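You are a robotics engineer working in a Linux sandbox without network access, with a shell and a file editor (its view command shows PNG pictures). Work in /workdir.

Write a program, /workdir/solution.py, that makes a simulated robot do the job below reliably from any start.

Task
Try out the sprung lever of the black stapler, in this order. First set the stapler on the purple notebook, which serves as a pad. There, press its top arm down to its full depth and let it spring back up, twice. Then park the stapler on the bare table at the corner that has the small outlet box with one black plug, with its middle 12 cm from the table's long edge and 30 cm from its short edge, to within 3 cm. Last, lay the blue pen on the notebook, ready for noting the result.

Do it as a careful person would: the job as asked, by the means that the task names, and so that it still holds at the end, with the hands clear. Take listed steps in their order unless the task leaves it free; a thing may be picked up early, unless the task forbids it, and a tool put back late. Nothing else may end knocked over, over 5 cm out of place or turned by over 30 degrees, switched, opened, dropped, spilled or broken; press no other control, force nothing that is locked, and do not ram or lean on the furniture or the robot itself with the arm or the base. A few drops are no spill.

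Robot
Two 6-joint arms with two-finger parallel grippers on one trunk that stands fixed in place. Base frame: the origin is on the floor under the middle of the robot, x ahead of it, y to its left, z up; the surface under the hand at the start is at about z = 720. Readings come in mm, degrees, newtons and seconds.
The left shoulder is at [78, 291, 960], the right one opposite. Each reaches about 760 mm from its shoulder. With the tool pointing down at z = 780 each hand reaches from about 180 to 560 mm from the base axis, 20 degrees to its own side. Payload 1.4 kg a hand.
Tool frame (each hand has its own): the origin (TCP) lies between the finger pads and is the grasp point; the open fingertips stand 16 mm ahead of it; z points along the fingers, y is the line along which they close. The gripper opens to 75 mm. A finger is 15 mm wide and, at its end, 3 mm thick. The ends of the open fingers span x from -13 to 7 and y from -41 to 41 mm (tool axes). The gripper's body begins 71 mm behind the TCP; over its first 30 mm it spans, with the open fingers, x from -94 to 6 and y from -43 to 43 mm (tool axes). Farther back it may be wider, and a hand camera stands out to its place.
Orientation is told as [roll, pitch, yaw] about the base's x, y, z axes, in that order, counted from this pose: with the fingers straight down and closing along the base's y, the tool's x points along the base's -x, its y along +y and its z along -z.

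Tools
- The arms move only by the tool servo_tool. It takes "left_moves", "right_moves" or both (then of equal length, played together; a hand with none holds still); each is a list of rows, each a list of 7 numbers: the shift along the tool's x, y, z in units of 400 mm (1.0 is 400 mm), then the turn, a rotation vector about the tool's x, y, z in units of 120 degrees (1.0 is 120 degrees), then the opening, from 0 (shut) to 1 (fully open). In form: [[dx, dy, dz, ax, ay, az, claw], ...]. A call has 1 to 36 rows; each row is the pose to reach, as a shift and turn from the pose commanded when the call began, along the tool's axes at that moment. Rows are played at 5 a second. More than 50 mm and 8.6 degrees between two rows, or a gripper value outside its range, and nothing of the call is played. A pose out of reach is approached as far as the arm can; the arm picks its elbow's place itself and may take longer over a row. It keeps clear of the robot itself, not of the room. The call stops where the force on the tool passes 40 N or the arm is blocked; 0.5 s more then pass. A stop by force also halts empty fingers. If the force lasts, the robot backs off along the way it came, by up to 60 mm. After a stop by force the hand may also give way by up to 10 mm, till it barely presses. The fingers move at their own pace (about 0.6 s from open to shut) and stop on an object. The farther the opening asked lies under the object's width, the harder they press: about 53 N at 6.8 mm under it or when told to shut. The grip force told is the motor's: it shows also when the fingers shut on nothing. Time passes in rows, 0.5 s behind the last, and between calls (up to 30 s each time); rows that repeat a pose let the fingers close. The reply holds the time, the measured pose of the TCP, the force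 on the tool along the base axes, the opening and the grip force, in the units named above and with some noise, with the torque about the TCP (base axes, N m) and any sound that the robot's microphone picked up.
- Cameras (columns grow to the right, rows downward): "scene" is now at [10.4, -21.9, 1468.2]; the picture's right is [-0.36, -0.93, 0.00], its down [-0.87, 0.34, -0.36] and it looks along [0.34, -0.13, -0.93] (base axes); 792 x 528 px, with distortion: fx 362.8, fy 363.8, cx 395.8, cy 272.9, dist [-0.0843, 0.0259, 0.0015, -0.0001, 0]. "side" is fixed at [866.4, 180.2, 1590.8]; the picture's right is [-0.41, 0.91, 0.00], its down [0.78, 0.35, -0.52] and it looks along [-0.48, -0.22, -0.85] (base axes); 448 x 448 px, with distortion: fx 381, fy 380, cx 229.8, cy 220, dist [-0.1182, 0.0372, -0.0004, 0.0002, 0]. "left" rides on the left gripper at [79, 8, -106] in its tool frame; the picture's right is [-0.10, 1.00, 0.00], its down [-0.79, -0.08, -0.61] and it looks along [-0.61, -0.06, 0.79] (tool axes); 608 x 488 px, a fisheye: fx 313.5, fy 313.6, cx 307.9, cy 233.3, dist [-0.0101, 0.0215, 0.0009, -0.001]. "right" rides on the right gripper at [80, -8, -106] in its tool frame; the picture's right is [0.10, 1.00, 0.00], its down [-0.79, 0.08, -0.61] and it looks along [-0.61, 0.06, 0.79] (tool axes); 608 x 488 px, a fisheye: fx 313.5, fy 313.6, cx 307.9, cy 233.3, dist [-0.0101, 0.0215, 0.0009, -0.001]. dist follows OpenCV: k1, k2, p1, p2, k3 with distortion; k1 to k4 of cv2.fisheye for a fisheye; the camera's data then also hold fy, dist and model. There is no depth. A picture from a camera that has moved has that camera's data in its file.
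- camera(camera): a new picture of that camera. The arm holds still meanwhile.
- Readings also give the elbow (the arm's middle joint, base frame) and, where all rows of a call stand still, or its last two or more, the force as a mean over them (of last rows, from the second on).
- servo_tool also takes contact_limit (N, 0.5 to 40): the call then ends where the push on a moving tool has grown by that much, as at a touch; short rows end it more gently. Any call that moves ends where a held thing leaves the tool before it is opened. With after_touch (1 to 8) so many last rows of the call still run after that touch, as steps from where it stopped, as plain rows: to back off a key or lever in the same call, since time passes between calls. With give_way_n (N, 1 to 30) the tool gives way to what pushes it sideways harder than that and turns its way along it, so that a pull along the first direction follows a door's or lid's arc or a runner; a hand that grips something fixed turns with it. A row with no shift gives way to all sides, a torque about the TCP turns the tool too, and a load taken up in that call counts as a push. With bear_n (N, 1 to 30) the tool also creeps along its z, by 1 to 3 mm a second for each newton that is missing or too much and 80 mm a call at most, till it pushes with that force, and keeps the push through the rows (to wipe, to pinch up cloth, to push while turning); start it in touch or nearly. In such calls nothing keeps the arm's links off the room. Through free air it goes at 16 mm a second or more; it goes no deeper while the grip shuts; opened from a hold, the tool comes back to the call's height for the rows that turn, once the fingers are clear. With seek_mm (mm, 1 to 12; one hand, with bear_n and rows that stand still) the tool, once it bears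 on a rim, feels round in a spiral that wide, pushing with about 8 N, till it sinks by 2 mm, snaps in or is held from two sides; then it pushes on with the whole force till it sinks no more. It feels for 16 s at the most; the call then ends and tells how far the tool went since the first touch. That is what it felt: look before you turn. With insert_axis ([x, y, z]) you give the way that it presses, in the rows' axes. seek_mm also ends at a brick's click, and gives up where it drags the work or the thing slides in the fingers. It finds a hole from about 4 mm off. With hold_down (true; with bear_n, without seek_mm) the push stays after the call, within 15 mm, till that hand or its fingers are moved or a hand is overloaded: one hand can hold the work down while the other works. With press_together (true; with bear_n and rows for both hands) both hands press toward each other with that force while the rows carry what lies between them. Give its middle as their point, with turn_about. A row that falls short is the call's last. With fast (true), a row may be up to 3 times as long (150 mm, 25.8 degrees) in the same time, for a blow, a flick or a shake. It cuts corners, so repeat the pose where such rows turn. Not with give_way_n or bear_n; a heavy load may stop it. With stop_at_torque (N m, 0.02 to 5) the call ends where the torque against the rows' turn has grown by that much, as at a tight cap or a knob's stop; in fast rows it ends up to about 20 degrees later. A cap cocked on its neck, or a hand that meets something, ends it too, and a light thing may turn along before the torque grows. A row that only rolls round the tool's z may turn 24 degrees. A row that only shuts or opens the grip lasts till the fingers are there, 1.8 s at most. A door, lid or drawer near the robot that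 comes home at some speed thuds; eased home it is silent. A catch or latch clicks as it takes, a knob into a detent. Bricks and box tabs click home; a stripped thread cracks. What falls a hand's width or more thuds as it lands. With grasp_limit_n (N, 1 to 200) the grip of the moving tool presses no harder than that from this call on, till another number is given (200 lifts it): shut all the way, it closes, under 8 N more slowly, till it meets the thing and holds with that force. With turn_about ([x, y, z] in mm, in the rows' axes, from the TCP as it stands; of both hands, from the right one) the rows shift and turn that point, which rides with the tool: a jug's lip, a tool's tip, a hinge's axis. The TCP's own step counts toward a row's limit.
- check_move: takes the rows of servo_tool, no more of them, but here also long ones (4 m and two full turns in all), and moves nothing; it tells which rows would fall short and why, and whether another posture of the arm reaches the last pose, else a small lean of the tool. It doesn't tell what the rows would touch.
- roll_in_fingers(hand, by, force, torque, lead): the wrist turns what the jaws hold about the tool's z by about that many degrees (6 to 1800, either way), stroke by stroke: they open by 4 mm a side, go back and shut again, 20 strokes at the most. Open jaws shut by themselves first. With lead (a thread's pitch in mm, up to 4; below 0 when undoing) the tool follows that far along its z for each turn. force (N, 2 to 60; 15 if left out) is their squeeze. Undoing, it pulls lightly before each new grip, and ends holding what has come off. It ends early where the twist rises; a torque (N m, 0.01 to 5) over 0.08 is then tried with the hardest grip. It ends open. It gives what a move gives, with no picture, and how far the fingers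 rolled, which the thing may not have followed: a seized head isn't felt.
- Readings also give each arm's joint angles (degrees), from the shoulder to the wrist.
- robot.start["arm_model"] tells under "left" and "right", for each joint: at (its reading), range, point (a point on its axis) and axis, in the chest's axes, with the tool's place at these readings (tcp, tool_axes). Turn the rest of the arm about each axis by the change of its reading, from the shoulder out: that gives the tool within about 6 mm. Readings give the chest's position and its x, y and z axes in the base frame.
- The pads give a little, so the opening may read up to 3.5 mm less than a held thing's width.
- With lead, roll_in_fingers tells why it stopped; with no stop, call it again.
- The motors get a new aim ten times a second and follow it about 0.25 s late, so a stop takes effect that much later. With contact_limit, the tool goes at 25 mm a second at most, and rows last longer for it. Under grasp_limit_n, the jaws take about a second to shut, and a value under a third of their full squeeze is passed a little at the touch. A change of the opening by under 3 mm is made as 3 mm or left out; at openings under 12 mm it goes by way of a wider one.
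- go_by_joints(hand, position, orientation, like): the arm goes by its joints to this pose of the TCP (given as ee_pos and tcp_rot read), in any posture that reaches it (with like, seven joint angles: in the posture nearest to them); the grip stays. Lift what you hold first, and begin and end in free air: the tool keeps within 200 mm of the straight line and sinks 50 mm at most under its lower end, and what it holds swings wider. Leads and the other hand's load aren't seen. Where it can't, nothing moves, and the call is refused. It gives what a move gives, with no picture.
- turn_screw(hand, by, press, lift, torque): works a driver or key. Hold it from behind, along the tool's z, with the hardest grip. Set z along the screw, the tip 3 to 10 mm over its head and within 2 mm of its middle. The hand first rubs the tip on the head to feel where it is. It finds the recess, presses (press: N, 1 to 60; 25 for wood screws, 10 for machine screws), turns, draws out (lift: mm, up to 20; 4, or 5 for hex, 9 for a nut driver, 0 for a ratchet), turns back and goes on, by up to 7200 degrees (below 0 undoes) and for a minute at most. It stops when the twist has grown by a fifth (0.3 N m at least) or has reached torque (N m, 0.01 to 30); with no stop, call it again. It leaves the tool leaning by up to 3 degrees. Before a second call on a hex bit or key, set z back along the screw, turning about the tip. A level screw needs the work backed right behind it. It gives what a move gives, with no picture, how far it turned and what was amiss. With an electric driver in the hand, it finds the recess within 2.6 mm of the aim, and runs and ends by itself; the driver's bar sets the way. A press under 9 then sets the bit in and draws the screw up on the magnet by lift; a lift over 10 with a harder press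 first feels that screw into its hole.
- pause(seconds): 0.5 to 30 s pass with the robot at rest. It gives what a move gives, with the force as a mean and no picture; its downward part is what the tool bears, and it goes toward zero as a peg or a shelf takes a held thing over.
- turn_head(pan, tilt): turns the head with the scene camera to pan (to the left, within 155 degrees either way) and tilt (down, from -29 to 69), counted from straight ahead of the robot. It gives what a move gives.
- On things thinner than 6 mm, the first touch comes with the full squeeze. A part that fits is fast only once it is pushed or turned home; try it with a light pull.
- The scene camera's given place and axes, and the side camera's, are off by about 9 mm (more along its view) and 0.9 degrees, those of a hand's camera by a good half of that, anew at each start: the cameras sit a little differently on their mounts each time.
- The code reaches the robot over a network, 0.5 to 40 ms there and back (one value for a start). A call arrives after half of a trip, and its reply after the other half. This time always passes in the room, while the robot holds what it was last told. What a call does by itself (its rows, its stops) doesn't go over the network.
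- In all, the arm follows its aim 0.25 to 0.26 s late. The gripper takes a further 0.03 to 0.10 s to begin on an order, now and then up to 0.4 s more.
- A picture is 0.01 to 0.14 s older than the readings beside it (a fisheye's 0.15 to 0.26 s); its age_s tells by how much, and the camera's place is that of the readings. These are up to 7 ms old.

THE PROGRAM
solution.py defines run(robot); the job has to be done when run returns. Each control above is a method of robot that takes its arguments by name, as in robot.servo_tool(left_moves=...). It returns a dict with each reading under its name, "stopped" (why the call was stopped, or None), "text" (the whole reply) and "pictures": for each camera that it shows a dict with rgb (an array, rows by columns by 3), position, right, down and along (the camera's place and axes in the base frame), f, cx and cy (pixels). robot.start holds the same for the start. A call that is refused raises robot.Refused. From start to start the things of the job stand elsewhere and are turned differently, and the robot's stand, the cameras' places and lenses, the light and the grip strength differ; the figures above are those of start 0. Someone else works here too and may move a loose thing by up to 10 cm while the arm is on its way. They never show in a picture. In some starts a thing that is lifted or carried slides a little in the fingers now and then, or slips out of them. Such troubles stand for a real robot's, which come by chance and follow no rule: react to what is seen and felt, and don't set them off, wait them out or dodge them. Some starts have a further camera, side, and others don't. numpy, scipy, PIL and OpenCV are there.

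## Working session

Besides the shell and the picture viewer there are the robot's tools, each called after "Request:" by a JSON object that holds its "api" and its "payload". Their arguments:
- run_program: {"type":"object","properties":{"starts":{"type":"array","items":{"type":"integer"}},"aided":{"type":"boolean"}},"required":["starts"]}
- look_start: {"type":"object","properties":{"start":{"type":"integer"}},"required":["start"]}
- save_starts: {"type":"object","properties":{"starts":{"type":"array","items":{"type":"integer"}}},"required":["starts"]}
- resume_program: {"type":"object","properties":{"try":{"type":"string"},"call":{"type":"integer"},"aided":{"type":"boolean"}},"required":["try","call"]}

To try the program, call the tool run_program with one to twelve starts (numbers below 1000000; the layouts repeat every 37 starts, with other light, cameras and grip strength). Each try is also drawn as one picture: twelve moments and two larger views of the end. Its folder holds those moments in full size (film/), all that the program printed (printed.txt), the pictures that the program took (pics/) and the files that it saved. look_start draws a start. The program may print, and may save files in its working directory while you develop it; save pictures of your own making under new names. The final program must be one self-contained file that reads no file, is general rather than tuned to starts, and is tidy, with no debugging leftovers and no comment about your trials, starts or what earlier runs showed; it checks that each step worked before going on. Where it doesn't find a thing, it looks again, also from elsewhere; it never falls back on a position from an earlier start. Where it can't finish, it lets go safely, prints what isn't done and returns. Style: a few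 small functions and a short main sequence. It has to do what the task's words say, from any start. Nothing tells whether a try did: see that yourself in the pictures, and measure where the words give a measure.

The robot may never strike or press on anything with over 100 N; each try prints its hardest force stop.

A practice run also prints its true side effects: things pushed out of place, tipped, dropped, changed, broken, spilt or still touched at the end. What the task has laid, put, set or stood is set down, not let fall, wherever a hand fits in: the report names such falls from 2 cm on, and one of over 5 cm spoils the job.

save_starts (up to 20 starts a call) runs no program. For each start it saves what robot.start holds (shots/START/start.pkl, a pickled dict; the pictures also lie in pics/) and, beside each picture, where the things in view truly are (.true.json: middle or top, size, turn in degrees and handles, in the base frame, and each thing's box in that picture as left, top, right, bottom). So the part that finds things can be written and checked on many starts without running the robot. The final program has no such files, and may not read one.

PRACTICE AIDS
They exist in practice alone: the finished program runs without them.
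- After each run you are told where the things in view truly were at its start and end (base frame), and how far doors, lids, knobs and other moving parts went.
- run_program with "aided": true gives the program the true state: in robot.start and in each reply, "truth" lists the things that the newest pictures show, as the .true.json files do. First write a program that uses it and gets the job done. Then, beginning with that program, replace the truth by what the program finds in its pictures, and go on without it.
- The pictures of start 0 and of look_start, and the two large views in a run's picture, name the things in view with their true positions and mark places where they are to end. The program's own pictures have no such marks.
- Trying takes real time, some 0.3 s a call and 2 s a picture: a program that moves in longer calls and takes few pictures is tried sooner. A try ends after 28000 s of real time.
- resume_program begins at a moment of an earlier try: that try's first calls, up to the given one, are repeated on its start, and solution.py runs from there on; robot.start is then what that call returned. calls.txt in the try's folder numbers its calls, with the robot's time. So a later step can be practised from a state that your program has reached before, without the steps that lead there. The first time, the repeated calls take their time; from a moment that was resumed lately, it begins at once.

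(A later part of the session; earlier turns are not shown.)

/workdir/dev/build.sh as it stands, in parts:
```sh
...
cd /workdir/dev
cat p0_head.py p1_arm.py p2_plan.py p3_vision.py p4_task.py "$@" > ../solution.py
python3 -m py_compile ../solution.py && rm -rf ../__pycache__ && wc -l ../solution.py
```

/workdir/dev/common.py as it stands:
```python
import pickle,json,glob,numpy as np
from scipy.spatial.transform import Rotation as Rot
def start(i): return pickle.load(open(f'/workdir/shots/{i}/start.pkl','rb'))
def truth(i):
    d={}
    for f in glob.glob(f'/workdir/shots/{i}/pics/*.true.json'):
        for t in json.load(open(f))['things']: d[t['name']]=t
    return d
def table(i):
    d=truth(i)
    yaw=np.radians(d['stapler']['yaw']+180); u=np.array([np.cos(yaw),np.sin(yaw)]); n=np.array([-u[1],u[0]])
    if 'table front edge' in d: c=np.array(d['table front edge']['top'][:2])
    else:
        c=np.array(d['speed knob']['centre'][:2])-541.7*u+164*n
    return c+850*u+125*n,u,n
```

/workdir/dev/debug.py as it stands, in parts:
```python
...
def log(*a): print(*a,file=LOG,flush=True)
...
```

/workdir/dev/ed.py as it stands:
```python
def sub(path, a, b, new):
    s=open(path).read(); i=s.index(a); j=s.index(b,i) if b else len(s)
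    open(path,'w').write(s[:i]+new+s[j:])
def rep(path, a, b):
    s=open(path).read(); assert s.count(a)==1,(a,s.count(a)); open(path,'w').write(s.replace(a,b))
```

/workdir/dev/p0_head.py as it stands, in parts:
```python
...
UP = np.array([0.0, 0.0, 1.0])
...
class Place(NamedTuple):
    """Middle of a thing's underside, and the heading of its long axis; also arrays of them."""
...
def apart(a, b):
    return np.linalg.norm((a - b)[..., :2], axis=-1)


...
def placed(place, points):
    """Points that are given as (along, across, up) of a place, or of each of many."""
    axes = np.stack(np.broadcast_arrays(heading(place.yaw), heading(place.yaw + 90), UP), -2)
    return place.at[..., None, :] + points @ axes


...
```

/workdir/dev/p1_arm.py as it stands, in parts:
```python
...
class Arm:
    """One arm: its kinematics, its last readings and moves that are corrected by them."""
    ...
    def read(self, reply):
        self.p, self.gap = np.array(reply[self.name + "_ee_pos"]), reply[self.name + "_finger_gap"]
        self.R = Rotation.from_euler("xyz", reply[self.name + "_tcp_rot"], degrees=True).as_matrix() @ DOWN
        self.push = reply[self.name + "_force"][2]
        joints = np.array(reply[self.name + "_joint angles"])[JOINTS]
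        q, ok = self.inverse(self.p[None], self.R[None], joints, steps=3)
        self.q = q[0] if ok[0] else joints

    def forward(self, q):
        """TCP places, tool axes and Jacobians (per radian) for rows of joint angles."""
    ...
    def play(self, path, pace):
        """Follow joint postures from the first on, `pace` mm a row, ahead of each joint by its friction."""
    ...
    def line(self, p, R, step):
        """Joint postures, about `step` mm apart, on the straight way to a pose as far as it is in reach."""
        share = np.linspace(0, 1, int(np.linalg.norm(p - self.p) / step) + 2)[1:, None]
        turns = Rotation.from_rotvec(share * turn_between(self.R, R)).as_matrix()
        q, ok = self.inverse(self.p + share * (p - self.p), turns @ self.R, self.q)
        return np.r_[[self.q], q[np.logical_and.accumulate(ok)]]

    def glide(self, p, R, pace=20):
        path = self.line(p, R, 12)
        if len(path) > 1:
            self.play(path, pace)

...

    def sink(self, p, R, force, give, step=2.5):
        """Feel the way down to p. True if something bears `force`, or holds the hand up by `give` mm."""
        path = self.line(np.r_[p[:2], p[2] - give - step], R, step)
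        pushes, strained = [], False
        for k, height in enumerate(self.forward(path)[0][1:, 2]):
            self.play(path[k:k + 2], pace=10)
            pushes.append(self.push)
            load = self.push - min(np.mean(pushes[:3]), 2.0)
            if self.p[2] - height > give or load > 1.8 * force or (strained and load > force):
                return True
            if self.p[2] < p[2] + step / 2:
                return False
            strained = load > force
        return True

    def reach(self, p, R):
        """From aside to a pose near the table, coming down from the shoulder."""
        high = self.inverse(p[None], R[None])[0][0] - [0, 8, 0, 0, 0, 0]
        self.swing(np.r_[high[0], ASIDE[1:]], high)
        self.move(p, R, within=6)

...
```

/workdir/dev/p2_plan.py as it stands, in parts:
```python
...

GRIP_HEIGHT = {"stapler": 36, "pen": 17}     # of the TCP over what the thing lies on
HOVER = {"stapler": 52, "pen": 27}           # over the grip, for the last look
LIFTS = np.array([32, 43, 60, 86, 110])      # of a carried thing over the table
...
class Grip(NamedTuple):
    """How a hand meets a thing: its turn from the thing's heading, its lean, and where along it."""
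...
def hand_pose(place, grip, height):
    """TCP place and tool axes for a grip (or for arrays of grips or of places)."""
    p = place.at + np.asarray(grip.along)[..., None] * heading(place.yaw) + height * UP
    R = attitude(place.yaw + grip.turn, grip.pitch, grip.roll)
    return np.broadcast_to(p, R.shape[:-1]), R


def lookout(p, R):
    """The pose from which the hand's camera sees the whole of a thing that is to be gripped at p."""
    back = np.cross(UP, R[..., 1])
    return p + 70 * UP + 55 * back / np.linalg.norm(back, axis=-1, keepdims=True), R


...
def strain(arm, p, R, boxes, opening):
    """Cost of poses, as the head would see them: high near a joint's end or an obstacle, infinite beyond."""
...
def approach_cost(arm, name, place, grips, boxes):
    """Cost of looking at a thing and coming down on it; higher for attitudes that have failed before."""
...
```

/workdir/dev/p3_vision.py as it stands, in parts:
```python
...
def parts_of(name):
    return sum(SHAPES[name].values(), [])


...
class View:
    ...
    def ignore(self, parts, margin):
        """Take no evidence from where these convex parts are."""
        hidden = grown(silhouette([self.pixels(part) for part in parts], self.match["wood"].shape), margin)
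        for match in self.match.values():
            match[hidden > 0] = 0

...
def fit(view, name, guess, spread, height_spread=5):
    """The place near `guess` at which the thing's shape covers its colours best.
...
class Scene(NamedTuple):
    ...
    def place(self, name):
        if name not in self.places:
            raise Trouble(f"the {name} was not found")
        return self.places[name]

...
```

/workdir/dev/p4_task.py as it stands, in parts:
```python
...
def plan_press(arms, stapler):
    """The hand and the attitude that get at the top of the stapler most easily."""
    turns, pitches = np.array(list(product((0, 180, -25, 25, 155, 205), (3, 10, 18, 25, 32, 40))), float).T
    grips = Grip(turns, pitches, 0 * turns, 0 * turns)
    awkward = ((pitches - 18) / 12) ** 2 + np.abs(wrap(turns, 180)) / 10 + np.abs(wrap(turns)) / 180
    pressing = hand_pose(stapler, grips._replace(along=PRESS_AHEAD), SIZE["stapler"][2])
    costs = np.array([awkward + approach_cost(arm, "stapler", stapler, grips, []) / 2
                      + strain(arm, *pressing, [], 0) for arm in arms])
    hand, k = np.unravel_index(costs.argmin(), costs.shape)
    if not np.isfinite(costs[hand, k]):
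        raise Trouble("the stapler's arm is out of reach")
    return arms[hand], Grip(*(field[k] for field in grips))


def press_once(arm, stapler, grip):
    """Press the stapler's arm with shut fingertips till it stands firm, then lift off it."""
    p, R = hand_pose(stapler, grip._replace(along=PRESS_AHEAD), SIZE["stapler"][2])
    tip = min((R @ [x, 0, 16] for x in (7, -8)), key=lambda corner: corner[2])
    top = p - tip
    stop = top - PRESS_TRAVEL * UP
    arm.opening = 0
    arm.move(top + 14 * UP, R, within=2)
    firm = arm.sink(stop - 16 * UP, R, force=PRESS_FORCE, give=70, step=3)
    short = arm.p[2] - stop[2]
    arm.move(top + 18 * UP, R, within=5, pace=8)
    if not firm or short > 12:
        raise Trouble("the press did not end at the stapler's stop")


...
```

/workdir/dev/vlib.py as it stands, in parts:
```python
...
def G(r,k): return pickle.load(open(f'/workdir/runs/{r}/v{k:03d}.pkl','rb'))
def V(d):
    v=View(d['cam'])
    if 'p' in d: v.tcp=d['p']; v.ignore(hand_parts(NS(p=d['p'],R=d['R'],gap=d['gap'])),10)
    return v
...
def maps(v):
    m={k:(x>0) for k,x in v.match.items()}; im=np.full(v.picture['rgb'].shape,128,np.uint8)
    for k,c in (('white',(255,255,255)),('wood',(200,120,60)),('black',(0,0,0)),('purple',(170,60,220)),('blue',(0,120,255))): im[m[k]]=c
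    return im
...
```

```bash
cd /workdir/dev && cat debug.py lg.py brief.py goal.py ed.py; ls ../runs | tail -30; python3 lg.py 018_start5 | head -150
```

```text
# ---- development logging (not part of the final program)
import pickle, sys, time
np.set_printoptions(precision=1,suppress=True,linewidth=160)
LOG=open('log.txt','w'); NPIC=[0]; KNOWN={}; STATE={}
def log(*a): print(*a,file=LOG,flush=True)
def note(r):
    t=r.get('truth')
    for x in ((t['things'] if isinstance(t,dict) else t) or []) if t else []: KNOWN[x['name']]=x
def fmt(p): return 'None' if p is None else f"({p.at[0]:.0f},{p.at[1]:.0f},{p.at[2]:.0f} y{wrap(p.yaw):.0f})"
def _view(s,camera):
    r=s.robot.camera(camera=camera); note(r); who=[sys._getframe(k).f_code.co_name for k in (2,3)]
    arm={a.name:a for a in s.arms}.get(camera)
    d=dict(kind=who[0],who=who,cam=r['pictures'][camera],camera=camera,known={k:v for k,v in KNOWN.items() if k in ('stapler','stapler arm','pen','notebook')})
    if arm: d.update(p=arm.p,R=arm.R,gap=arm.gap,arm=arm.name,holding=arm.holding,**{k:(tuple(v) if k=='expected' else v) for k,v in sys._getframe(2).f_locals.items() if k in('name','expected')})
    pickle.dump(d,open(f'v{NPIC[0]:03d}.pkl','wb'))
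    log('PIC',NPIC[0],camera,*who,*[(KNOWN[n]['centre'],KNOWN[n]['yaw'],KNOWN[n]['tilt']) for n in ('stapler','notebook','pen') if n in KNOWN]); NPIC[0]+=1
    return View(r['pictures'][camera])
Eyes.view=_view
def wrapf(owner,name,after):
    get=(lambda:globals()[name]) if owner is None else (lambda:getattr(owner,name)); f=get()
    def g(*a,**k):
        try: r=f(*a,**k)
        except Trouble as t:
            if not getattr(t,'logged',0): t.logged=1; log('!!',name,t)
            raise
        after(r,*a); return r
    g.__dict__=f.__dict__
    if owner is None: globals()[name]=g
    else: setattr(owner,name,g)
wrapf(None,'fit',lambda r,v,n,g,s: (v.tcp is not None or sys._getframe(2).f_code.co_name=='check_notebook') and log(f'#{"h" if sys._getframe(2).f_code.co_name=="check" else ""} fit {n} {fmt(g)}->{fmt(r.place)} s{r.score:.0f} c{r.contrast:.2f}',fit.last[3:]))
wrapf(Eyes,'survey',lambda r,e: log('# survey',*[f'{n}{fmt(p)}{[float(v) for v in sorted(locate.last[n])[::-1][:2]]}' for n,p in r.places.items()],'park',r.corner.parking()[:2],'bias',*[a.bias[:2] for a in e.arms],find_corner.last,f'o{has_outlet_box.last:.1f}',f"perr {r.parking_error():.0f}" if 'stapler' in r.places else ''))
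wrapf(Eyes,'check_notebook',lambda r,e:0)
wrapf(Load,'check',lambda r,l: l.slide.any() and log('# slide',l.slide))
for n in ('first_look','next_look'): wrapf(Eyes,n,lambda *a:0)
for n in ('pick_up','press_once','move_thing','try_lever'): wrapf(None,n,lambda *a:0)
wrapf(None,'plan_transfer',lambda r,*a: log('# plan',a[1],r and (r.arm.name,[int(x) for x in r.grip],fmt(r.end),int(r.p[:,2].max()-720-GRIP_HEIGHT[a[1]]))))
wrapf(None,'plan_press',lambda r,*a: log('# press',r[0].name,[int(x) for x in r[1]]))
wrapf(None,'due_step',lambda r,s,t: log('## STEP',r,'presses',t['presses']))
_send=Arm.send
def send(s,rows):
    who=[]; f=sys._getframe(1)
    while f and len(who)<4:
        if f.f_code.co_name not in('play','glide','g','send'): who.append(f.f_code.co_name)
        f=f.f_back
    try: _send(s,rows)
    except Trouble as t: t.logged=1; log('!! send',t); raise
    finally: log(' ',s.name[0],'send/'+'/'.join(who),len(rows),s.p,'Fz',s.push,'gap',s.gap)
Arm.send=send
import sys,re,glob
run=sorted(glob.glob(f'/workdir/runs/*{sys.argv[1]}'))[-1]
L=open(f'{run}/log.txt').read().split('\n'); full=len(sys.argv)>2
a,b=(int(sys.argv[2]),int(sys.argv[3])) if full else (-1,999); n=-1; out=[]; last=None
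for l in L:
    if l.startswith('PIC'): n=int(l.split()[1])
    if not a<=n<b or not l: continue
    m=re.match(r'\s+(\w) send/(\S+) (\d+) \[(.*)\] Fz (\S+) gap (\S+)',l)
    if m:
        if not full: continue
        w=m[2].split('/')[0]; w='wd' if 'withdraw' in m[2] else w; p=[round(float(v)) for v in m[4].split()]
        t=f"({p[0]},{p[1]},{p[2]} F{float(m[5]):.0f}"+(f" g{m[6]})" if last is None or abs(float(m[6])-last[1])>.4 else ')')
        if last and last[0]==w and out[-1][0]==' ': out[-1]+=t
        else: out.append(f' {m[1]} {w} '+t)
        last=(w,float(m[6]))
    elif l.startswith(('PIC','#h')) and not full: continue
    else: out.append((f'[{n}]' if l.startswith(('!!','## ')) else '')+re.sub(r'\.0\b','',l).replace(', ',',').replace('np.float64','').replace('np.float32',''))
print(run); print('\n'.join(out))
import sys,glob,re
for run in sorted(glob.glob(f'/workdir/runs/{sys.argv[1]}_*'),key=lambda r:int(r.split('start')[1])):
    out=[]; n=-1; hmin=1
    for l in open(run+'/log.txt'):
        if l.startswith('PIC'): n=int(l.split()[1])
        elif l.startswith('!!'): out.append(f'[{n}]'+l[2:90].strip())
        elif l.startswith('# slide'): 
            if not out or 'slide' not in out[-1]: out.append(f'[{n}]'+l[2:].strip())
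        elif l.startswith('#h'): hmin=min(hmin,float(re.search(r' c(\S+)',l)[1]))
        elif l.startswith('# plan') and 'None' not in l: m=re.search(r"plan (\w)\w+ \('(\w)\w+', (\[.*\])",l); out.append(m[1]+m[2]+m[3].replace(' ',''))
        elif l.startswith('# survey') and 'perr' in l: pe=int(l.split('perr')[1]); out.append(f'e{pe}') if pe<60 and f'e{pe}' not in out[-2:] else 0
    print(run.split('_')[-1],' '.join(out),'hmin',hmin)
"""goal.py START X Y ... : parking error of the true end position, along the table's axes"""
import sys,numpy as np
from common import table
a=[int(v) for v in sys.argv[1:]]
for s,x,y in zip(a[::3],a[1::3],a[2::3]):
    C,u,n=table(s%37); d=C-[x,y]; print(s,'from short/long edge',int(round(d@u)),int(round(d@n)),'err',int(round(np.hypot(d@u-300,d@n-120))))
def sub(path, a, b, new):
    s=open(path).read(); i=s.index(a); j=s.index(b,i) if b else len(s)
    open(path,'w').write(s[:i]+new+s[j:])
def rep(path, a, b):
    s=open(path).read(); assert s.count(a)==1,(a,s.count(a)); open(path,'w').write(s.replace(a,b))
010_start23
010_start4
010_start6
010_start9
011_start0
012_start0
012_start23
013_start23
014_start23
015_start0
016_start10
016_start11
016_start23
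016_start9
017_start1
017_start11
017_start2
017_start3
017_start4
017_start5
017_start6
017_start7
018_start12
018_start13
018_start14
018_start15
018_start41
018_start5
018_start7
018_start8
/workdir/runs/018_start5
# survey notebook(258,-272,720 y41)[0.77] stapler(507,-47,720 y43)[0.78,0.31] pen(585,212,720 y-82)[0.53,0.2] park [492.8  17.2] bias [0. 0.] [0. 0.] [204. 348.] o1 perr 66
[1]## STEP set the stapler on the notebook presses 0
# plan stapler ('right',[0,25,0,8],'(258,-272,733 y72)',43)
# fit stapler (507,-47,720 y43)->(504,-56,720 y41) s10085 c0.92 [-1.4  0.7 -3.7]
# fit stapler (507,-47,720 y-137)->(499,-62,720 y-139) s9621 c0.91 [-4.9  3.  -1.6]
# fit stapler (504,-56,720 y41)->(499,-51,720 y41) s14504 c0.70 [-1.6  0.8 -1.7]
# fit stapler (499,-51,720 y41)->(499,-51,720 y41) s14019 c0.71 [-1.   1.  -2.3]
# fit stapler (499,-51,720 y41)->(499,-53,720 y41) s25117 c0.58 [-0.8 -0.2  0.2]
# fit notebook (258,-272,720 y41)->(258,-271,720 y41) s4623 c0.52 []
# fit notebook (261,-273,720 y40)->(258,-272,720 y41) s4620 c0.52 []
# survey notebook(258,-272,720 y41)[0.65] stapler(250,-267,733 y73)[0.92,0.32] pen(585,212,720 y-82)[0.54,0.2] park [492.8  17.2] bias [-3.6 -9.3] [-3.6 -9.3] [204. 348.] o1 perr 374
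[21]## STEP press the stapler twice presses 0
# press left [180,40,0,0]
# fit stapler (246,-276,733 y73)->(262,-251,733 y73) s3879 c0.49 [-5.8 -0.4 -9.2]
# fit stapler (246,-276,733 y-107)->(252,-271,733 y-107) s3273 c0.50 [-10.5   3.  -12.4]
# fit stapler (262,-251,733 y73)->(258,-250,733 y73) s7638 c0.49 [-4.   1.4 -8.1]
# fit stapler (258,-250,733 y73)->(270,-286,733 y72) s2068 c0.50 [-2.6  2.5 -6.2]
[24]!! next_look the stapler has moved
# survey notebook(267,-308,720 y38)[0.63] stapler(261,-311,733 y72)[0.89,0.32] pen(585,212,720 y-82)[0.54,0.21] park [492.8  17.2] bias [12.3 15.6] [-3.6 -9.3] [204. 348.] o1 perr 401
[25]## STEP press the stapler twice presses 1
# press right [0,10,0,0]
# fit stapler (258,-320,733 y72)->(269,-323,733 y68) s6901 c0.83 [ 0.7 -0.2 -5.7]
# fit stapler (258,-320,733 y-108)->(268,-330,733 y-112) s6706 c0.83 [-2.9  0.7 -4. ]
# fit stapler (269,-323,733 y68)->(265,-321,733 y68) s12990 c0.89 [-0.6  0.8 -3.8]
# fit stapler (265,-321,733 y68)->(266,-323,733 y68) s12931 c0.86 [-0.8  0.9 -3.5]
# survey notebook(267,-308,720 y38)[0.63] stapler(262,-311,733 y71)[0.9,0.32] pen(585,212,720 y-82)[0.54,0.21] park [492.8  17.2] bias [12.3 15.6] [  8.1 -12.6] [204. 348.] o1 perr 401
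[29]## STEP park the stapler presses 2
# plan stapler ('right',[0,25,0,8],'(493,17,720 y48)',43)
# fit stapler (270,-324,733 y71)->(268,-322,733 y69) s6324 c0.78 [ 0.7 -1.8 -5.8]
# fit stapler (270,-324,733 y-109)->(267,-329,733 y-111) s5997 c0.76 [-3.8 -1.3 -5.4]
# fit stapler (268,-322,733 y69)->(265,-322,733 y68) s11708 c0.67 [-0.7 -0.1 -4.1]
# fit stapler (265,-322,733 y68)->(266,-321,733 y68) s20586 c0.61 [ 0.5 -1.  -3.2]
# survey notebook(267,-308,720 y38)[0.75] stapler(509,10,720 y49)[0.81,0.31] pen(585,212,720 y-82)[0.53,0.2] park [492.8  17.2] bias [12.3 15.6] [  6.1 -10.8] [204. 348.] o1 perr 18
[49]## STEP park the stapler presses 2
# plan stapler ('right',[0,31,0,-5],'(493,17,720 y48)',32)
# fit stapler (515,-1,720 y49)->(508,1,720 y48) s8189 c0.86 [-1.9 -0.6 -2.2]
# fit stapler (515,-1,720 y-131)->(504,-7,720 y-132) s7731 c0.83 [-6.   1.  -1.1]
# fit stapler (508,1,720 y48)->(501,5,720 y47) s15027 c0.73 [-1.6  0.3 -1.2]
# fit stapler (501,5,720 y47)->(502,5,720 y47) s14645 c0.73 [-1.6  0.1 -1.2]
# fit stapler (502,5,720 y47)->(502,2,720 y47) s23815 c0.76 [-1.4 -0.3  0.6]
# slide [ -0.3   0.2 -20. ]
[55]!! send it slipped out of the fingers
# survey notebook(267,-308,720 y38)[0.75] stapler(519,14,720 y50)[0.8,0.32] pen(585,212,720 y-82)[0.53,0.2] park [492.8  17.2] bias [12.3 15.6] [-1.4 -9.4] [204. 348.] o1 perr 26
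[56]## STEP park the stapler presses 2
# plan stapler ('right',[0,25,0,-5],'(493,17,720 y48)',32)
# fit stapler (517,4,720 y50)->(516,4,720 y48) s8039 c0.88 [-1.7  0.  -3.4]
# fit stapler (517,4,720 y-130)->(512,-2,720 y-131) s7651 c0.87 [-5.1  2.1 -2.5]
# fit stapler (516,4,720 y48)->(510,8,720 y48) s14790 c0.76 [-1.8  0.4 -1.3]
# fit stapler (510,8,720 y48)->(509,8,720 y48) s14481 c0.74 [-1.7  0.5 -0.9]
# fit stapler (509,8,720 y48)->(510,7,720 y48) s23115 c0.72 [-1.1  0.1  0.6]
# slide [  1.6   1.8 -19. ]
# slide [  2.4   2.  -19.3]
# slide [  2.1   1.6 -18.6]
# slide [  2.1   2.1 -19.4]
# survey notebook(267,-308,720 y38)[0.75] stapler(494,16,720 y49)[0.81,0.32] pen(585,212,720 y-82)[0.53,0.2] park [492.8  17.2] bias [12.3 15.6] [ -3.1 -10.1] [204. 348.] o1 perr 2
[66]## STEP lay the pen on the notebook presses 2
# plan pen ('left',[12,41,0,0],'(267,-308,733 y-84)',86)
# fit pen (597,227,720 y-82)->(561,203,720 y-82) s943 c0.85 [-2.7 -0.7 -0.6]
# fit pen (597,227,720 y98)->(534,228,720 y94) s-44 c0.00 [ 0.1 -1.3 -0. ]
[67]!! first_look the pen is not where it was expected
# survey notebook(267,-309,720 y38)[0.75] stapler(494,16,720 y49)[0.81,0.31] pen(585,212,720 y-82)[0.54,0.2] park [492.8  17.2] bias [-24.1  -8.6] [ -3.1 -10.1] [204. 348.] o1 perr 2
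[68]## STEP lay the pen on the notebook presses 2
# plan pen ('left',[12,41,0,-18],'(267,-309,733 y-84)',86)
# fit pen (561,204,720 y-82)->(561,199,720 y-81) s804 c0.82 [-2.3 -1.  -6.5]
# fit pen (561,204,720 y98)->(501,202,720 y94) s-31 c0.00 [ 0.1 -1.2  0. ]
# fit pen (561,199,720 y-81)->(564,201,720 y-82) s1813 c0.82 [ -1.5   0.  -11.7]
# fit pen (564,201,720 y-82)->(569,199,720 y-82) s1066 c0.68 [ -0.5  -0.2 -12.2]
# fit notebook (267,-309,720 y38)->(267,-309,720 y38) s1876 c0.29 []
# fit notebook (279,-315,720 y30)->(267,-308,720 y38) s1797 c0.29 []
# survey notebook(267,-309,720 y38)[0.72] stapler(494,16,720 y49)[0.81,0.32] pen(233,-341,733 y-83)[0.83,0.2] park [492.8  17.2] bias [-24.  -13.1] [ -3.1 -10.1] [204. 348.] o1 perr 2
[73]## STEP None presses 2
```

```bash
cd /workdir/dev && python3 lg.py 018_start5 21 29; python3 lg.py 018_start5 53 60; cat common.py vlib.py t_plan.py
```

```text
/workdir/runs/018_start5
PIC 21 scene all_views survey
# survey notebook(258,-272,720 y41)[0.65] stapler(250,-267,733 y73)[0.92,0.32] pen(585,212,720 y-82)[0.54,0.2] park [492.8  17.2] bias [-3.6 -9.3] [-3.6 -9.3] [204. 348.] o1 perr 374
[21]## STEP press the stapler twice presses 0
# press left [180,40,0,0]
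 l swing (262,-236,921 F-0 g75.0)
 l move (266,-222,836 F-0)
PIC 22 left first_look g
# fit stapler (246,-276,733 y73)->(262,-251,733 y73) s3879 c0.49 [-5.8 -0.4 -9.2]
# fit stapler (246,-276,733 y-107)->(252,-271,733 y-107) s3273 c0.50 [-10.5   3.  -12.4]
 l move (262,-252,825 F0)(262,-252,821 F-0)
PIC 23 left next_look g
# fit stapler (262,-251,733 y73)->(258,-250,733 y73) s7638 c0.49 [-4.   1.4 -8.1]
 l move (273,-206,820 F-1 g0.0)(270,-209,822 F0)(270,-209,816 F1)(271,-209,817 F-2)
 l sink (271,-210,816 F-0)(271,-210,815 F1)(271,-210,810 F0)(271,-210,807 F1)(271,-211,806 F1)(271,-211,803 F2)(272,-211,801 F2)(272,-211,801 F3)(273,-212,799 F4)(272,-212,798 F2)(272,-212,796 F4)(272,-212,795 F5)(272,-212,792 F5)(272,-212,791 F4)(272,-212,789 F5)(272,-212,786 F6)(272,-213,786 F8)(272,-213,786 F8)(273,-216,785 F8)(273,-217,785 F9)(274,-218,785 F10)(274,-220,785 F10)(276,-224,784 F10)(276,-225,784 F11)(278,-230,783 F10)(278,-230,783 F12)(279,-231,783 F12)(280,-235,782 F12)(280,-236,782 F14)(282,-241,782 F12)(283,-241,782 F13)(284,-245,781 F13)(284,-246,781 F14)(286,-250,781 F14)(286,-250,780 F14)(287,-255,780 F14)(289,-257,780 F13)
 l move (255,-174,761 F-2)(274,-210,827 F-1)(267,-210,824 F-1)(257,-249,818 F0 g74.9)(260,-252,822 F-1)(256,-246,816 F-1)
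PIC 24 left next_look g
# fit stapler (258,-250,733 y73)->(270,-286,733 y72) s2068 c0.50 [-2.6  2.5 -6.2]
[24]!! next_look the stapler has moved
 l wd (258,-248,850 F-2)(286,528,1005 F-3)
PIC 25 scene all_views survey
# survey notebook(267,-308,720 y38)[0.63] stapler(261,-311,733 y72)[0.89,0.32] pen(585,212,720 y-82)[0.54,0.21] park [492.8  17.2] bias [12.3 15.6] [-3.6 -9.3] [204. 348.] o1 perr 401
[25]## STEP press the stapler twice presses 1
# press right [0,10,0,0]
 r swing (256,-377,869 F1)
 r move (237,-372,836 F0)
PIC 26 right first_look g
# fit stapler (258,-320,733 y72)->(269,-323,733 y68) s6901 c0.83 [ 0.7 -0.2 -5.7]
# fit stapler (258,-320,733 y-108)->(268,-330,733 y-112) s6706 c0.83 [-2.9  0.7 -4. ]
 r move (270,-324,822 F-0)
PIC 27 right next_look g
# fit stapler (269,-323,733 y68)->(265,-321,733 y68) s12990 c0.89 [-0.6  0.8 -3.8]
 r move (282,-281,819 F1 g0.0)(282,-283,821 F-2)
 r sink (281,-282,816 F0)(281,-283,815 F2)(281,-283,813 F2)(281,-283,810 F2)(282,-282,807 F3)(282,-282,806 F4)(282,-281,803 F4)(282,-281,801 F5)(282,-280,798 F6)(282,-280,796 F6)(282,-280,793 F7)(282,-280,793 F11)(283,-280,793 F14)(283,-280,793 F18)(283,-280,792 F25)(282,-281,791 F27)
 r move (282,-283,809 F-1)(280,-284,824 F-2)(266,-322,822 F-0 g74.9)
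PIC 28 right next_look g
# fit stapler (265,-321,733 y68)->(266,-323,733 y68) s12931 c0.86 [-0.8  0.9 -3.5]
 r wd (266,-323,849 F-2)(287,-530,997 F-1)
/workdir/runs/018_start5
PIC 53 right next_look g
# fit stapler (502,5,720 y47)->(502,2,720 y47) s23815 c0.76 [-1.4 -0.3  0.6]
 r fingers (498,1,759 F2 g34.9)
PIC 54 right check g
#h fit stapler (502,5,720 y47)->(504,1,720 y47) s20256 c0.68 [-1.4 -1.1 -0.3]
 r move (492,-2,781 F-3)(498,0,790 F-3)
PIC 55 right check g
#h fit stapler (502,4,751 y47)->(504,-2,751 y48) s18300 c0.63 [ -3.4  -1.  -20.3]
# slide [ -0.3   0.2 -20. ]
[55]!! send it slipped out of the fingers
 r move (500,2,820 F-2 g0.0)
 r wd (497,0,839 F-2)(285,-525,1005 F2 g75.0)
PIC 56 scene all_views survey
# survey notebook(267,-308,720 y38)[0.75] stapler(519,14,720 y50)[0.8,0.32] pen(585,212,720 y-82)[0.53,0.2] park [492.8  17.2] bias [12.3 15.6] [-1.4 -9.4] [204. 348.] o1 perr 26
[56]## STEP park the stapler presses 2
# plan stapler ('right',[0,25,0,-5],'(493,17,720 y48)',32)
 r swing (492,-31,894 F-1)
 r move (478,-43,826 F1)
PIC 57 right first_look g
# fit stapler (517,4,720 y50)->(516,4,720 y48) s8039 c0.88 [-1.7  0.  -3.4]
# fit stapler (517,4,720 y-130)->(512,-2,720 y-131) s7651 c0.87 [-5.1  2.1 -2.5]
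 r move (510,0,809 F-0)
PIC 58 right next_look g
# fit stapler (516,4,720 y48)->(510,8,720 y48) s14790 c0.76 [-1.8  0.4 -1.3]
 r move (507,6,808 F-0)
PIC 59 right next_look g
# fit stapler (510,8,720 y48)->(509,8,720 y48) s14481 c0.74 [-1.7  0.5 -0.9]
 r move (506,3,805 F-1 g59.0)
 r sink (504,3,797 F1)(504,3,789 F1)(505,4,784 F2)(505,4,777 F1)(505,4,770 F2)(506,5,763 F1)(505,4,755 F2)
import pickle,json,glob,numpy as np
from scipy.spatial.transform import Rotation as Rot
def start(i): return pickle.load(open(f'/workdir/shots/{i}/start.pkl','rb'))
def truth(i):
    d={}
    for f in glob.glob(f'/workdir/shots/{i}/pics/*.true.json'):
        for t in json.load(open(f))['things']: d[t['name']]=t
    return d
def table(i):
    d=truth(i)
    yaw=np.radians(d['stapler']['yaw']+180); u=np.array([np.cos(yaw),np.sin(yaw)]); n=np.array([-u[1],u[0]])
    if 'table front edge' in d: c=np.array(d['table front edge']['top'][:2])
    else:
        c=np.array(d['speed knob']['centre'][:2])-541.7*u+164*n
    return c+850*u+125*n,u,n
import sys,glob,pickle,time
exec(open('/workdir/dev/p0_head.py').read()+open('/workdir/dev/p1_arm.py').read()+open('/workdir/dev/p2_plan.py').read()+open('/workdir/dev/p3_vision.py').read())
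np.set_printoptions(precision=2,suppress=True,linewidth=160)
from types import SimpleNamespace as NS
def G(r,k): return pickle.load(open(f'/workdir/runs/{r}/v{k:03d}.pkl','rb'))
def V(d):
    v=View(d['cam'])
    if 'p' in d: v.tcp=d['p']; v.ignore(hand_parts(NS(p=d['p'],R=d['R'],gap=d['gap'])),10)
    return v
def fmt(p): return 'None' if p is None else f"({p.at[0]:.0f},{p.at[1]:.0f},{p.at[2]:.0f} y{wrap(p.yaw):.0f})"
def maps(v):
    m={k:(x>0) for k,x in v.match.items()}; im=np.full(v.picture['rgb'].shape,128,np.uint8)
    for k,c in (('white',(255,255,255)),('wood',(200,120,60)),('black',(0,0,0)),('purple',(170,60,220)),('blue',(0,120,255))): im[m[k]]=c
    return im
def survey1(v):
    c=find_corner(v); pl={}
    if not c: return None,pl
    for n in SIZE:
        p=locate(v,n,c,pl.get('notebook'))
        if p: pl[n]=p
        if p and n=='stapler': v.ignore([placed(p,x) for x in parts_of(n)],1)
    return c,pl
has_outlet_box.last=0
import sys,time,types
from common import start,truth,table
exec(open('p0_head.py').read()+open('p1_arm.py').read()+open('p2_plan.py').read())
np.set_printoptions(precision=0,suppress=True,linewidth=160)
def world(i):
    d=truth(i);C,u,n=table(i)
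    W={k:Place(np.array([*d[k]['centre'][:2],720.]),d[k]['yaw']+o) for k,o in (('stapler',180),('notebook',90),('pen',0))}
    return W,Corner(np.r_[C,720],-np.r_[u,0],-np.r_[n,0])
def show(p,W,name):
    if p is None: return 'NONE'
    q=p.arm.inverse(*[a[None] for a in hand_pose(W[name],p.grip,GRIP_HEIGHT[name])])[0][0]
    return f"{p.arm.name[0]} {','.join(str(int(x)) for x in p.grip)} e{q[2]:.0f} y{p.end.yaw:.0f} l{int(p.p[:,2].max()-720-GRIP_HEIGHT[name])} m{p.arm.inverse(p.p,p.R)[0][:,2].min():.0f}"
if __name__=='__main__':
  for i in range(27):
    rb=types.SimpleNamespace(start=start(i)); arms=[Arm(rb,'left'),Arm(rb,'right')]
    W,co=world(i); t=time.time()
    bx=lambda n:[(W[k],SIZE[k]) for k in W if k!=n]
    a=plan_transfer(arms,'stapler',W['stapler'],*spots_on_notebook('stapler',W['notebook'],co),bx('stapler')); s=show(a,W,'stapler')
    if a: W['stapler']=a.end
    b=plan_transfer(arms,'stapler',W['stapler'],*spots_on_table('stapler',co.parking(),(0,10),co,bx('stapler')),bx('stapler')); s+=' | '+show(b,W,'stapler')
    if b: W['stapler']=b.end
    c=plan_transfer(arms,'pen',W['pen'],*spots_on_notebook('pen',W['notebook'],co),bx('pen')); s+=' | '+show(c,W,'pen')
    print(i,s,f'{time.time()-t:.0f}s',flush=True)
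```

```bash
cd /workdir/dev && cat > t_nb.py <<'E'
from vlib import *
import re,os
ims=[]
for run in sorted(glob.glob('/workdir/runs/01[678]_*')):
    r=os.path.basename(run); L=open(run+'/log.txt').read().split('\n')
    nb=None; last=None
    for l in L:
        if l.startswith('# survey'):
            m=re.search(r'notebook\((\S+),(\S+),720 y(\S+)\)',l); st=re.search(r'stapler\((\S+),(\S+),(\d+) y(\S+)\)',l)
            if last and st and st[3]=='733': break
            if m: nb=Place(np.array([float(m[1]),float(m[2]),720]),float(m[3]))
        if l.startswith('PIC') and ' check ' in l and 'scene' not in l: prev=n if 'n' in dir() else None; n=int(l.split()[1])
        if l.startswith('PIC') and 'check_notebook' in l: last=n
        if l.startswith('#h') and not last: held=[float(x) for x in re.search(r'->\((\S+),(\S+),(\S+) y(\S+)\)',l).groups()]
    if not last: continue
    d=G(r,last); v=V(d); hp=Place(np.array(held[:3]),held[3])
    v.ignore([placed(hp,x) for x in parts_of('stapler')],8)
    t=time.time(); m=fit(v,'notebook',nb,25); b=fit.last
    true_rel=np.array([float(st[1]),float(st[2])])-nb.at[:2]
    print(r,d['arm'][0],'z',int(d['p'][2]),'c%.2f'%m.contrast,'miss',(m.place.at-nb.at)[:2].round(),'dyaw %.0f'%(m.place.yaw-nb.yaw),'held-nb',(hp.at-m.place.at)[:2].round(),'later',true_rel,b[3:].round(),'%.1fs'%(time.time()-t))
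    ims.append(cv2.resize(np.hstack([d['cam']['rgb'],maps(v)]),None,fx=.35,fy=.35,interpolation=cv2.INTER_AREA))
while len(ims)%4: ims.append(0*ims[0])
cv2.imwrite('/tmp/nb.png',np.vstack([np.hstack(ims[i:i+4]) for i in range(0,len(ims),4)])[...,::-1])
E
python3 t_nb.py
```

```text
Traceback (most recent call last):
  File "/workdir/dev/t_nb.py", line 11, in <module>
    if m: nb=Place(np.array([float(m[1]),float(m[2]),720]),float(m[3]))
                                                           ~~~~~^^^^^^
ValueError: could not convert string to float: '23)[np.float64(0.86'
```

View /tmp/nb.png

```text
The path /tmp/nb.png does not exist. Please provide a valid path.
```

```bash
cd /workdir/dev && sed -i 's/y(\\S+)\\)/y(-?\\d+)\\)/g' t_nb.py && python3 t_nb.py
```

```text
016_start10 r z 798 c0.45 miss [-31.   4.] dyaw 0 held-nb [ 4. -3.] later [-28. -16.] [ 0. -3. -2.] 0.2s
016_start11 r z 799 c0.42 miss [ -7. -26.] dyaw 4 held-nb [-5. 17.] later [-13.  -6.] [ 2.  1. -5.] 0.2s
016_start23 r z 799 c0.42 miss [13. -3.] dyaw -2 held-nb [-3.  8.] later [18.  8.] [-0.  2. 10.] 0.2s
016_start9 r z 794 c0.50 miss [10. -8.] dyaw 2 held-nb [-1.  9.] later [2. 8.] [-1.  2.  2.] 0.2s
017_start1 r z 796 c0.37 miss [-21.  -9.] dyaw -0 held-nb [-1. 11.] later [-5. -7.] [ 0. -2. -8.] 0.2s
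017_start11 r z 796 c0.43 miss [ -8. -26.] dyaw 4 held-nb [-3. 14.] later [-2.  5.] [ 2.  1. -5.] 0.1s
017_start2 r z 802 c0.42 miss [1. 3.] dyaw -0 held-nb [-4. 12.] later [0. 2.] [0. 0. 2.] 0.1s
017_start3 r z 793 c0.40 miss [14. -3.] dyaw -3 held-nb [-4.  9.] later [-3. -2.] [-0. -1. -3.] 0.2s
017_start4 r z 797 c0.30 miss [ 2. -8.] dyaw 2 held-nb [-12.  12.] later [-5.  3.] [ 0. -0. -1.] 0.2s
017_start5 r z 803 c0.39 miss [ -2. -20.] dyaw -0 held-nb [-11.  15.] later [116. 405.] [ 1. -2. -1.] 0.1s
017_start6 l z 796 c0.41 miss [11. -6.] dyaw -0 held-nb [-7. -9.] later [-8. -8.] [ 0. -1.  4.] 0.2s
017_start7 r z 798 c0.43 miss [14. -9.] dyaw -0 held-nb [13. 36.] later [267. 252.] [0. 2. 4.] 0.2s
018_start12 r z 797 c0.38 miss [ -4. -20.] dyaw -1 held-nb [-3.  7.] later [-7.  1.] [ 0.  1. -1.] 0.2s
018_start13 r z 806 c0.48 miss [ 4. 22.] dyaw 2 held-nb [-1.  1.] later [2. 4.] [0. 2. 2.] 0.2s
018_start14 r z 802 c0.37 miss [ 1. -3.] dyaw 1 held-nb [1. 6.] later [ 1. -5.] [-0. -0. -4.] 0.1s
018_start15 r z 797 c0.35 miss [-20.  -4.] dyaw 4 held-nb [12. 16.] later [-4. -2.] [ 1. -0. -9.] 0.1s
018_start41 r z 812 c0.45 miss [-15. -22.] dyaw 1 held-nb [-6.  2.] later [ -7. -12.] [0. 1. 0.] 0.1s
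018_start5 r z 794 c0.38 miss [  8. -22.] dyaw -1 held-nb [-12.  18.] later [-8.  5.] [ 1. -2. -1.] 0.1s
018_start7 r z 798 c0.45 miss [13. -1.] dyaw -2 held-nb [-1. 13.] later [2. 4.] [0. 2. 3.] 0.2s
018_start8 r z 798 c0.31 miss [ -0. -22.] dyaw 0 held-nb [-2. -1.] later [-6.  7.] [1. 1. 0.] 0.1s
```

View /tmp/nb.png

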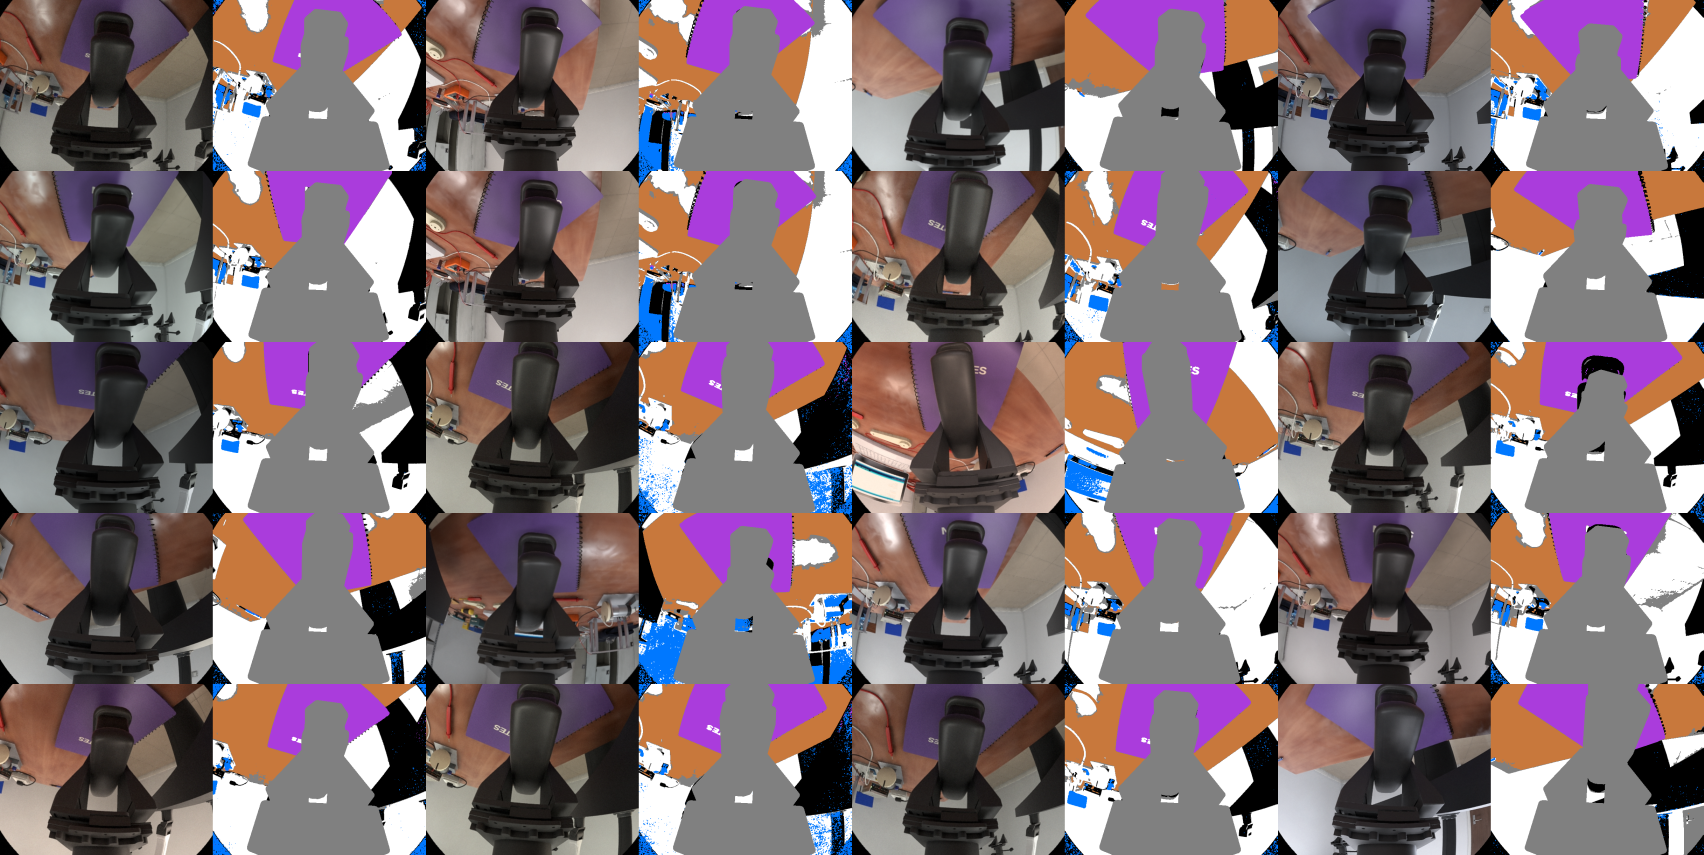

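```bash
cd /workdir/dev && mkdir -p bak1 && cp p0_head.py p1_arm.py p2_plan.py p3_vision.py p4_task.py debug.py bak1/ && python3 - <<'E'
from ed import *
sub('p1_arm.py','    def sink(','    def reach(','''    def sink(self, p, R, force, give, step=2.5):
        """Feel the way down to p. True if something bears `force`, holds the hand up by `give` or stalls it."""
        path = self.line(np.r_[p[:2], p[2] - give - step], R, step)
        pushes, heights, strained = [], [], False
        for k, aim in enumerate(self.forward(path)[0][1:, 2]):
            self.play(path[k:k + 2], pace=10)
            pushes.append(self.push)
            heights.append(self.p[2])
            load = self.push - min(np.mean(pushes[:3]), 2.0)
            stalled = k >= 5 and heights[k - 5] - heights[k] < step
            if stalled or self.p[2] - aim > give or load > 1.8 * force or (strained and load > force):
                return True
            if self.p[2] < p[2] + step / 2:
                return False
            strained = load > force
        return True

''')
rep('p4_task.py','''    short = arm.p[2] - stop[2]
''','''    short = arm.p[2] - stop[2]
    arm.glide(arm.p + 45 * UP, arm.R, pace=8)
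''')
rep('p4_task.py','''    """The hand and the attitude that get at the top of the stapler most easily."""''','''    """The hand and the attitude that get at the top of the stapler best; an arm is stiffest near its shoulder."""''')
rep('p4_task.py','''    costs = np.array([awkward + approach_cost(arm, "stapler", stapler, grips, []) / 2
                      + strain(arm, *pressing, [], 0) for arm in arms])''','''    costs = np.array([awkward + (apart(arm.points[0], stapler.at) / 220) ** 2 + strain(arm, *pressing, [], 0)
                      + approach_cost(arm, "stapler", stapler, grips, []) / 2 for arm in arms])''')
rep('p2_plan.py','GRIP_HEIGHT = {"stapler": 36,','GRIP_HEIGHT = {"stapler": 30,')
rep('p2_plan.py','HOVER = {"stapler": 52,','HOVER = {"stapler": 58,')
E
cat > t_press.py <<'E'
from t_plan import *
exec(open('p3_vision.py').read()+open('p4_task.py').read())
rb=types.SimpleNamespace(start=start(5)); arms=[Arm(rb,'left'),Arm(rb,'right')]
for a in arms: a.bias=np.array([-3.6,-9.3,0])
st=Place(np.array([250,-267,733.]),73)
for aa in ([arms[0]],[arms[1]],arms):
    try: a,g=plan_press(aa,st); print(a.name,g)
    except Trouble as t: print(t)
turns, pitches = np.array(list(product((0, 180, -25, 25, 155, 205,-50,50,-90,90), (3, 10, 18, 25, 32, 40))), float).T
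grips = Grip(turns, pitches, 0 * turns, 0 * turns); a=arms[1]
np.set_printoptions(precision=1)
p,R=hand_pose(st,grips,30)
for pp in (p,p+58*UP,lookout(p,R)[0],hand_pose(st,grips._replace(along=38),56)[0]): print(strain(a,pp,R,[],75).reshape(-1,6).T)
E
python3 t_press.py; python3 t_plan.py
```

```text
left Grip(turn=np.float64(180.0), pitch=np.float64(40.0), roll=np.float64(0.0), along=np.float64(0.0))
right Grip(turn=np.float64(25.0), pitch=np.float64(18.0), roll=np.float64(0.0), along=np.float64(0.0))
right Grip(turn=np.float64(25.0), pitch=np.float64(18.0), roll=np.float64(0.0), along=np.float64(0.0))
[[4.1 inf inf 7.8 inf 5.3 inf inf inf inf]
 [5.  inf inf 7.4 inf 5.9 inf inf inf inf]
 [6.2 inf inf 7.  inf 6.6 inf inf inf inf]
 [7.4 inf inf 7.  inf 7.6 inf inf inf inf]
 [8.8 inf inf 7.6 inf 9.  inf inf inf inf]
 [inf inf inf inf inf inf inf inf inf inf]]
[[3.8 inf inf 7.5 inf 5.  inf inf inf inf]
 [4.6 inf inf 7.  inf 5.5 inf inf inf inf]
 [5.7 inf inf 6.7 inf 6.3 inf inf inf inf]
 [6.9 inf inf 6.7 inf 7.3 inf inf inf inf]
 [8.2 inf inf 7.4 inf 8.9 inf inf inf inf]
 [inf inf inf inf inf inf inf inf inf inf]]
[[inf inf inf 4.7 inf inf inf inf inf inf]
 [inf inf inf 5.1 inf inf inf inf inf inf]
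 [inf inf inf 6.3 inf inf inf inf inf inf]
 [inf inf inf inf inf inf inf inf inf inf]
 [inf inf inf inf inf inf inf inf inf inf]
 [inf inf inf inf inf inf inf inf inf inf]]
[[1.6 inf 4.3 2.9 inf 2.6 inf inf inf inf]
 [2.  inf inf 2.8 inf 3.  inf 7.9 inf inf]
 [2.5 inf inf 2.8 inf 3.8 inf 6.9 inf inf]
 [3.1 inf inf 2.8 inf 5.1 inf inf inf inf]
 [3.8 inf inf 3.  inf inf inf inf inf inf]
 [4.6 inf inf 3.8 inf inf inf inf inf inf]]
0 r 0,41,0,-18 e48 y60 l43 m48 | r 0,36,0,-5 e151 y36 l43 m46 | l 168,41,0,18 e42 y72 l86 m41 3s
1 r 0,25,0,8 e72 y48 l43 m71 | l 180,36,0,8 e54 y108 l43 m52 | l -12,41,0,-18 e55 y-108 l86 m55 5s
2 r 0,18,0,8 e75 y48 l43 m74 | r 10,18,0,8 e149 y48 l43 m52 | l 168,36,0,36 e76 y84 l86 m53 3s
3 r 0,36,0,-5 e52 y84 l43 m51 | l 180,25,0,8 e87 y168 l43 m69 | l 168,31,0,0 e59 y168 l86 m57 4s
4 r 0,25,0,8 e59 y48 l43 m58 | l 180,36,0,8 e57 y108 l43 m55 | l 12,36,0,-18 e49 y-108 l86 m48 3s
5 r 0,25,0,-5 e85 y72 l43 m83 | l 180,41,0,8 e52 y84 l43 m51 | l 12,36,0,0 e75 y-84 l86 m50 5s
6 l 180,18,0,-5 e129 y60 l43 m99 | l 180,18,0,-5 e101 y108 l43 m99 | l 0,18,0,0 e126 y12 l86 m101 4s
7 r 0,25,0,-5 e62 y48 l43 m60 | r 0,18,0,8 e145 y48 l43 m52 | l 192,41,0,18 e66 y108 l86 m43 3s
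8 r 0,25,0,-5 e73 y108 l43 m72 | l 180,25,0,-5 e71 y108 l43 m70 | l -12,36,-7,0 e54 y-60 l86 m53 5s
9 r 0,31,0,-18 e69 y48 l43 m68 | r 0,36,0,-5 e143 y48 l43 m51 | l 0,25,0,0 e86 y12 l86 m63 5s
10 r 0,25,0,8 e64 y48 l43 m63 | l 180,31,0,8 e57 y96 l43 m55 | l 180,31,0,0 e79 y72 l86 m72 4s
11 r 0,25,0,8 e77 y24 l43 m76 | r 20,25,0,8 e148 y36 l43 m37 | l 168,45,0,36 e35 y120 l86 m36 2s
12 r 0,18,0,-5 e95 y-36 l43 m93 | r 0,18,0,8 e139 y-24 l43 m45 | l 0,36,0,0 e78 y-60 l86 m51 5s
13 r 0,25,0,-5 e63 y-48 l43 m62 | r 0,18,0,8 e144 y36 l43 m52 | l 12,41,0,-18 e56 y-60 l86 m55 3s
14 r 0,25,0,-5 e79 y48 l43 m77 | r 0,25,0,8 e141 y48 l43 m45 | l 180,31,0,0 e74 y84 l86 m70 5s
15 r 0,25,0,-5 e81 y48 l43 m79 | l 180,31,0,-5 e72 y120 l43 m68 | l -36,41,0,18 e52 y-108 l86 m52 6s
16 r 0,25,0,-5 e77 y96 l43 m75 | l 180,25,0,8 e82 y132 l43 m80 | l 168,31,0,0 e64 y108 l86 m64 5s
17 r 0,18,0,-5 e72 y48 l43 m70 | l 180,31,0,8 e56 y84 l43 m53 | l 0,31,0,0 e83 y-96 l86 m77 4s
18 r 0,25,0,-5 e68 y60 l43 m67 | l 180,25,0,-5 e84 y96 l43 m80 | l 204,36,7,0 e53 y96 l86 m52 5s
19 r 0,18,0,-5 e84 y-72 l43 m83 | r 0,18,0,8 e154 y12 l43 m52 | l 24,36,0,0 e59 y-72 l86 m50 4s
20 r 0,41,0,-18 e51 y48 l43 m51 | r 0,36,0,-5 e138 y48 l43 m51 | l -12,31,0,0 e56 y24 l86 m55 4s
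21 r 0,36,0,-5 e52 y-36 l43 m50 | l -10,25,0,8 e74 y-36 l43 m61 | l 0,31,0,0 e59 y-24 l86 m59 3s
22 r 0,25,0,-5 e76 y48 l43 m74 | r 0,31,0,-5 e141 y48 l43 m62 | l 12,41,0,-18 e47 y-96 l86 m47 4s
23 r 0,31,0,-5 e69 y96 l43 m67 | l 180,31,0,8 e77 y96 l43 m69 | l 60,45,7,0 e44 y-84 l86 m44 3s
24 r 0,41,0,-18 e46 y84 l43 m46 | r 0,25,0,-5 e136 y48 l43 m54 | l -12,36,0,0 e57 y-60 l86 m57 3s
25 r 0,31,0,-5 e66 y36 l43 m65 | r 0,41,0,8 e154 y36 l43 m50 | l 168,41,-7,18 e47 y144 l86 m47 3s
26 r 0,18,0,8 e83 y60 l43 m81 | l 180,31,0,8 e70 y120 l43 m68 | l 168,31,0,0 e71 y60 l86 m67 5s
```

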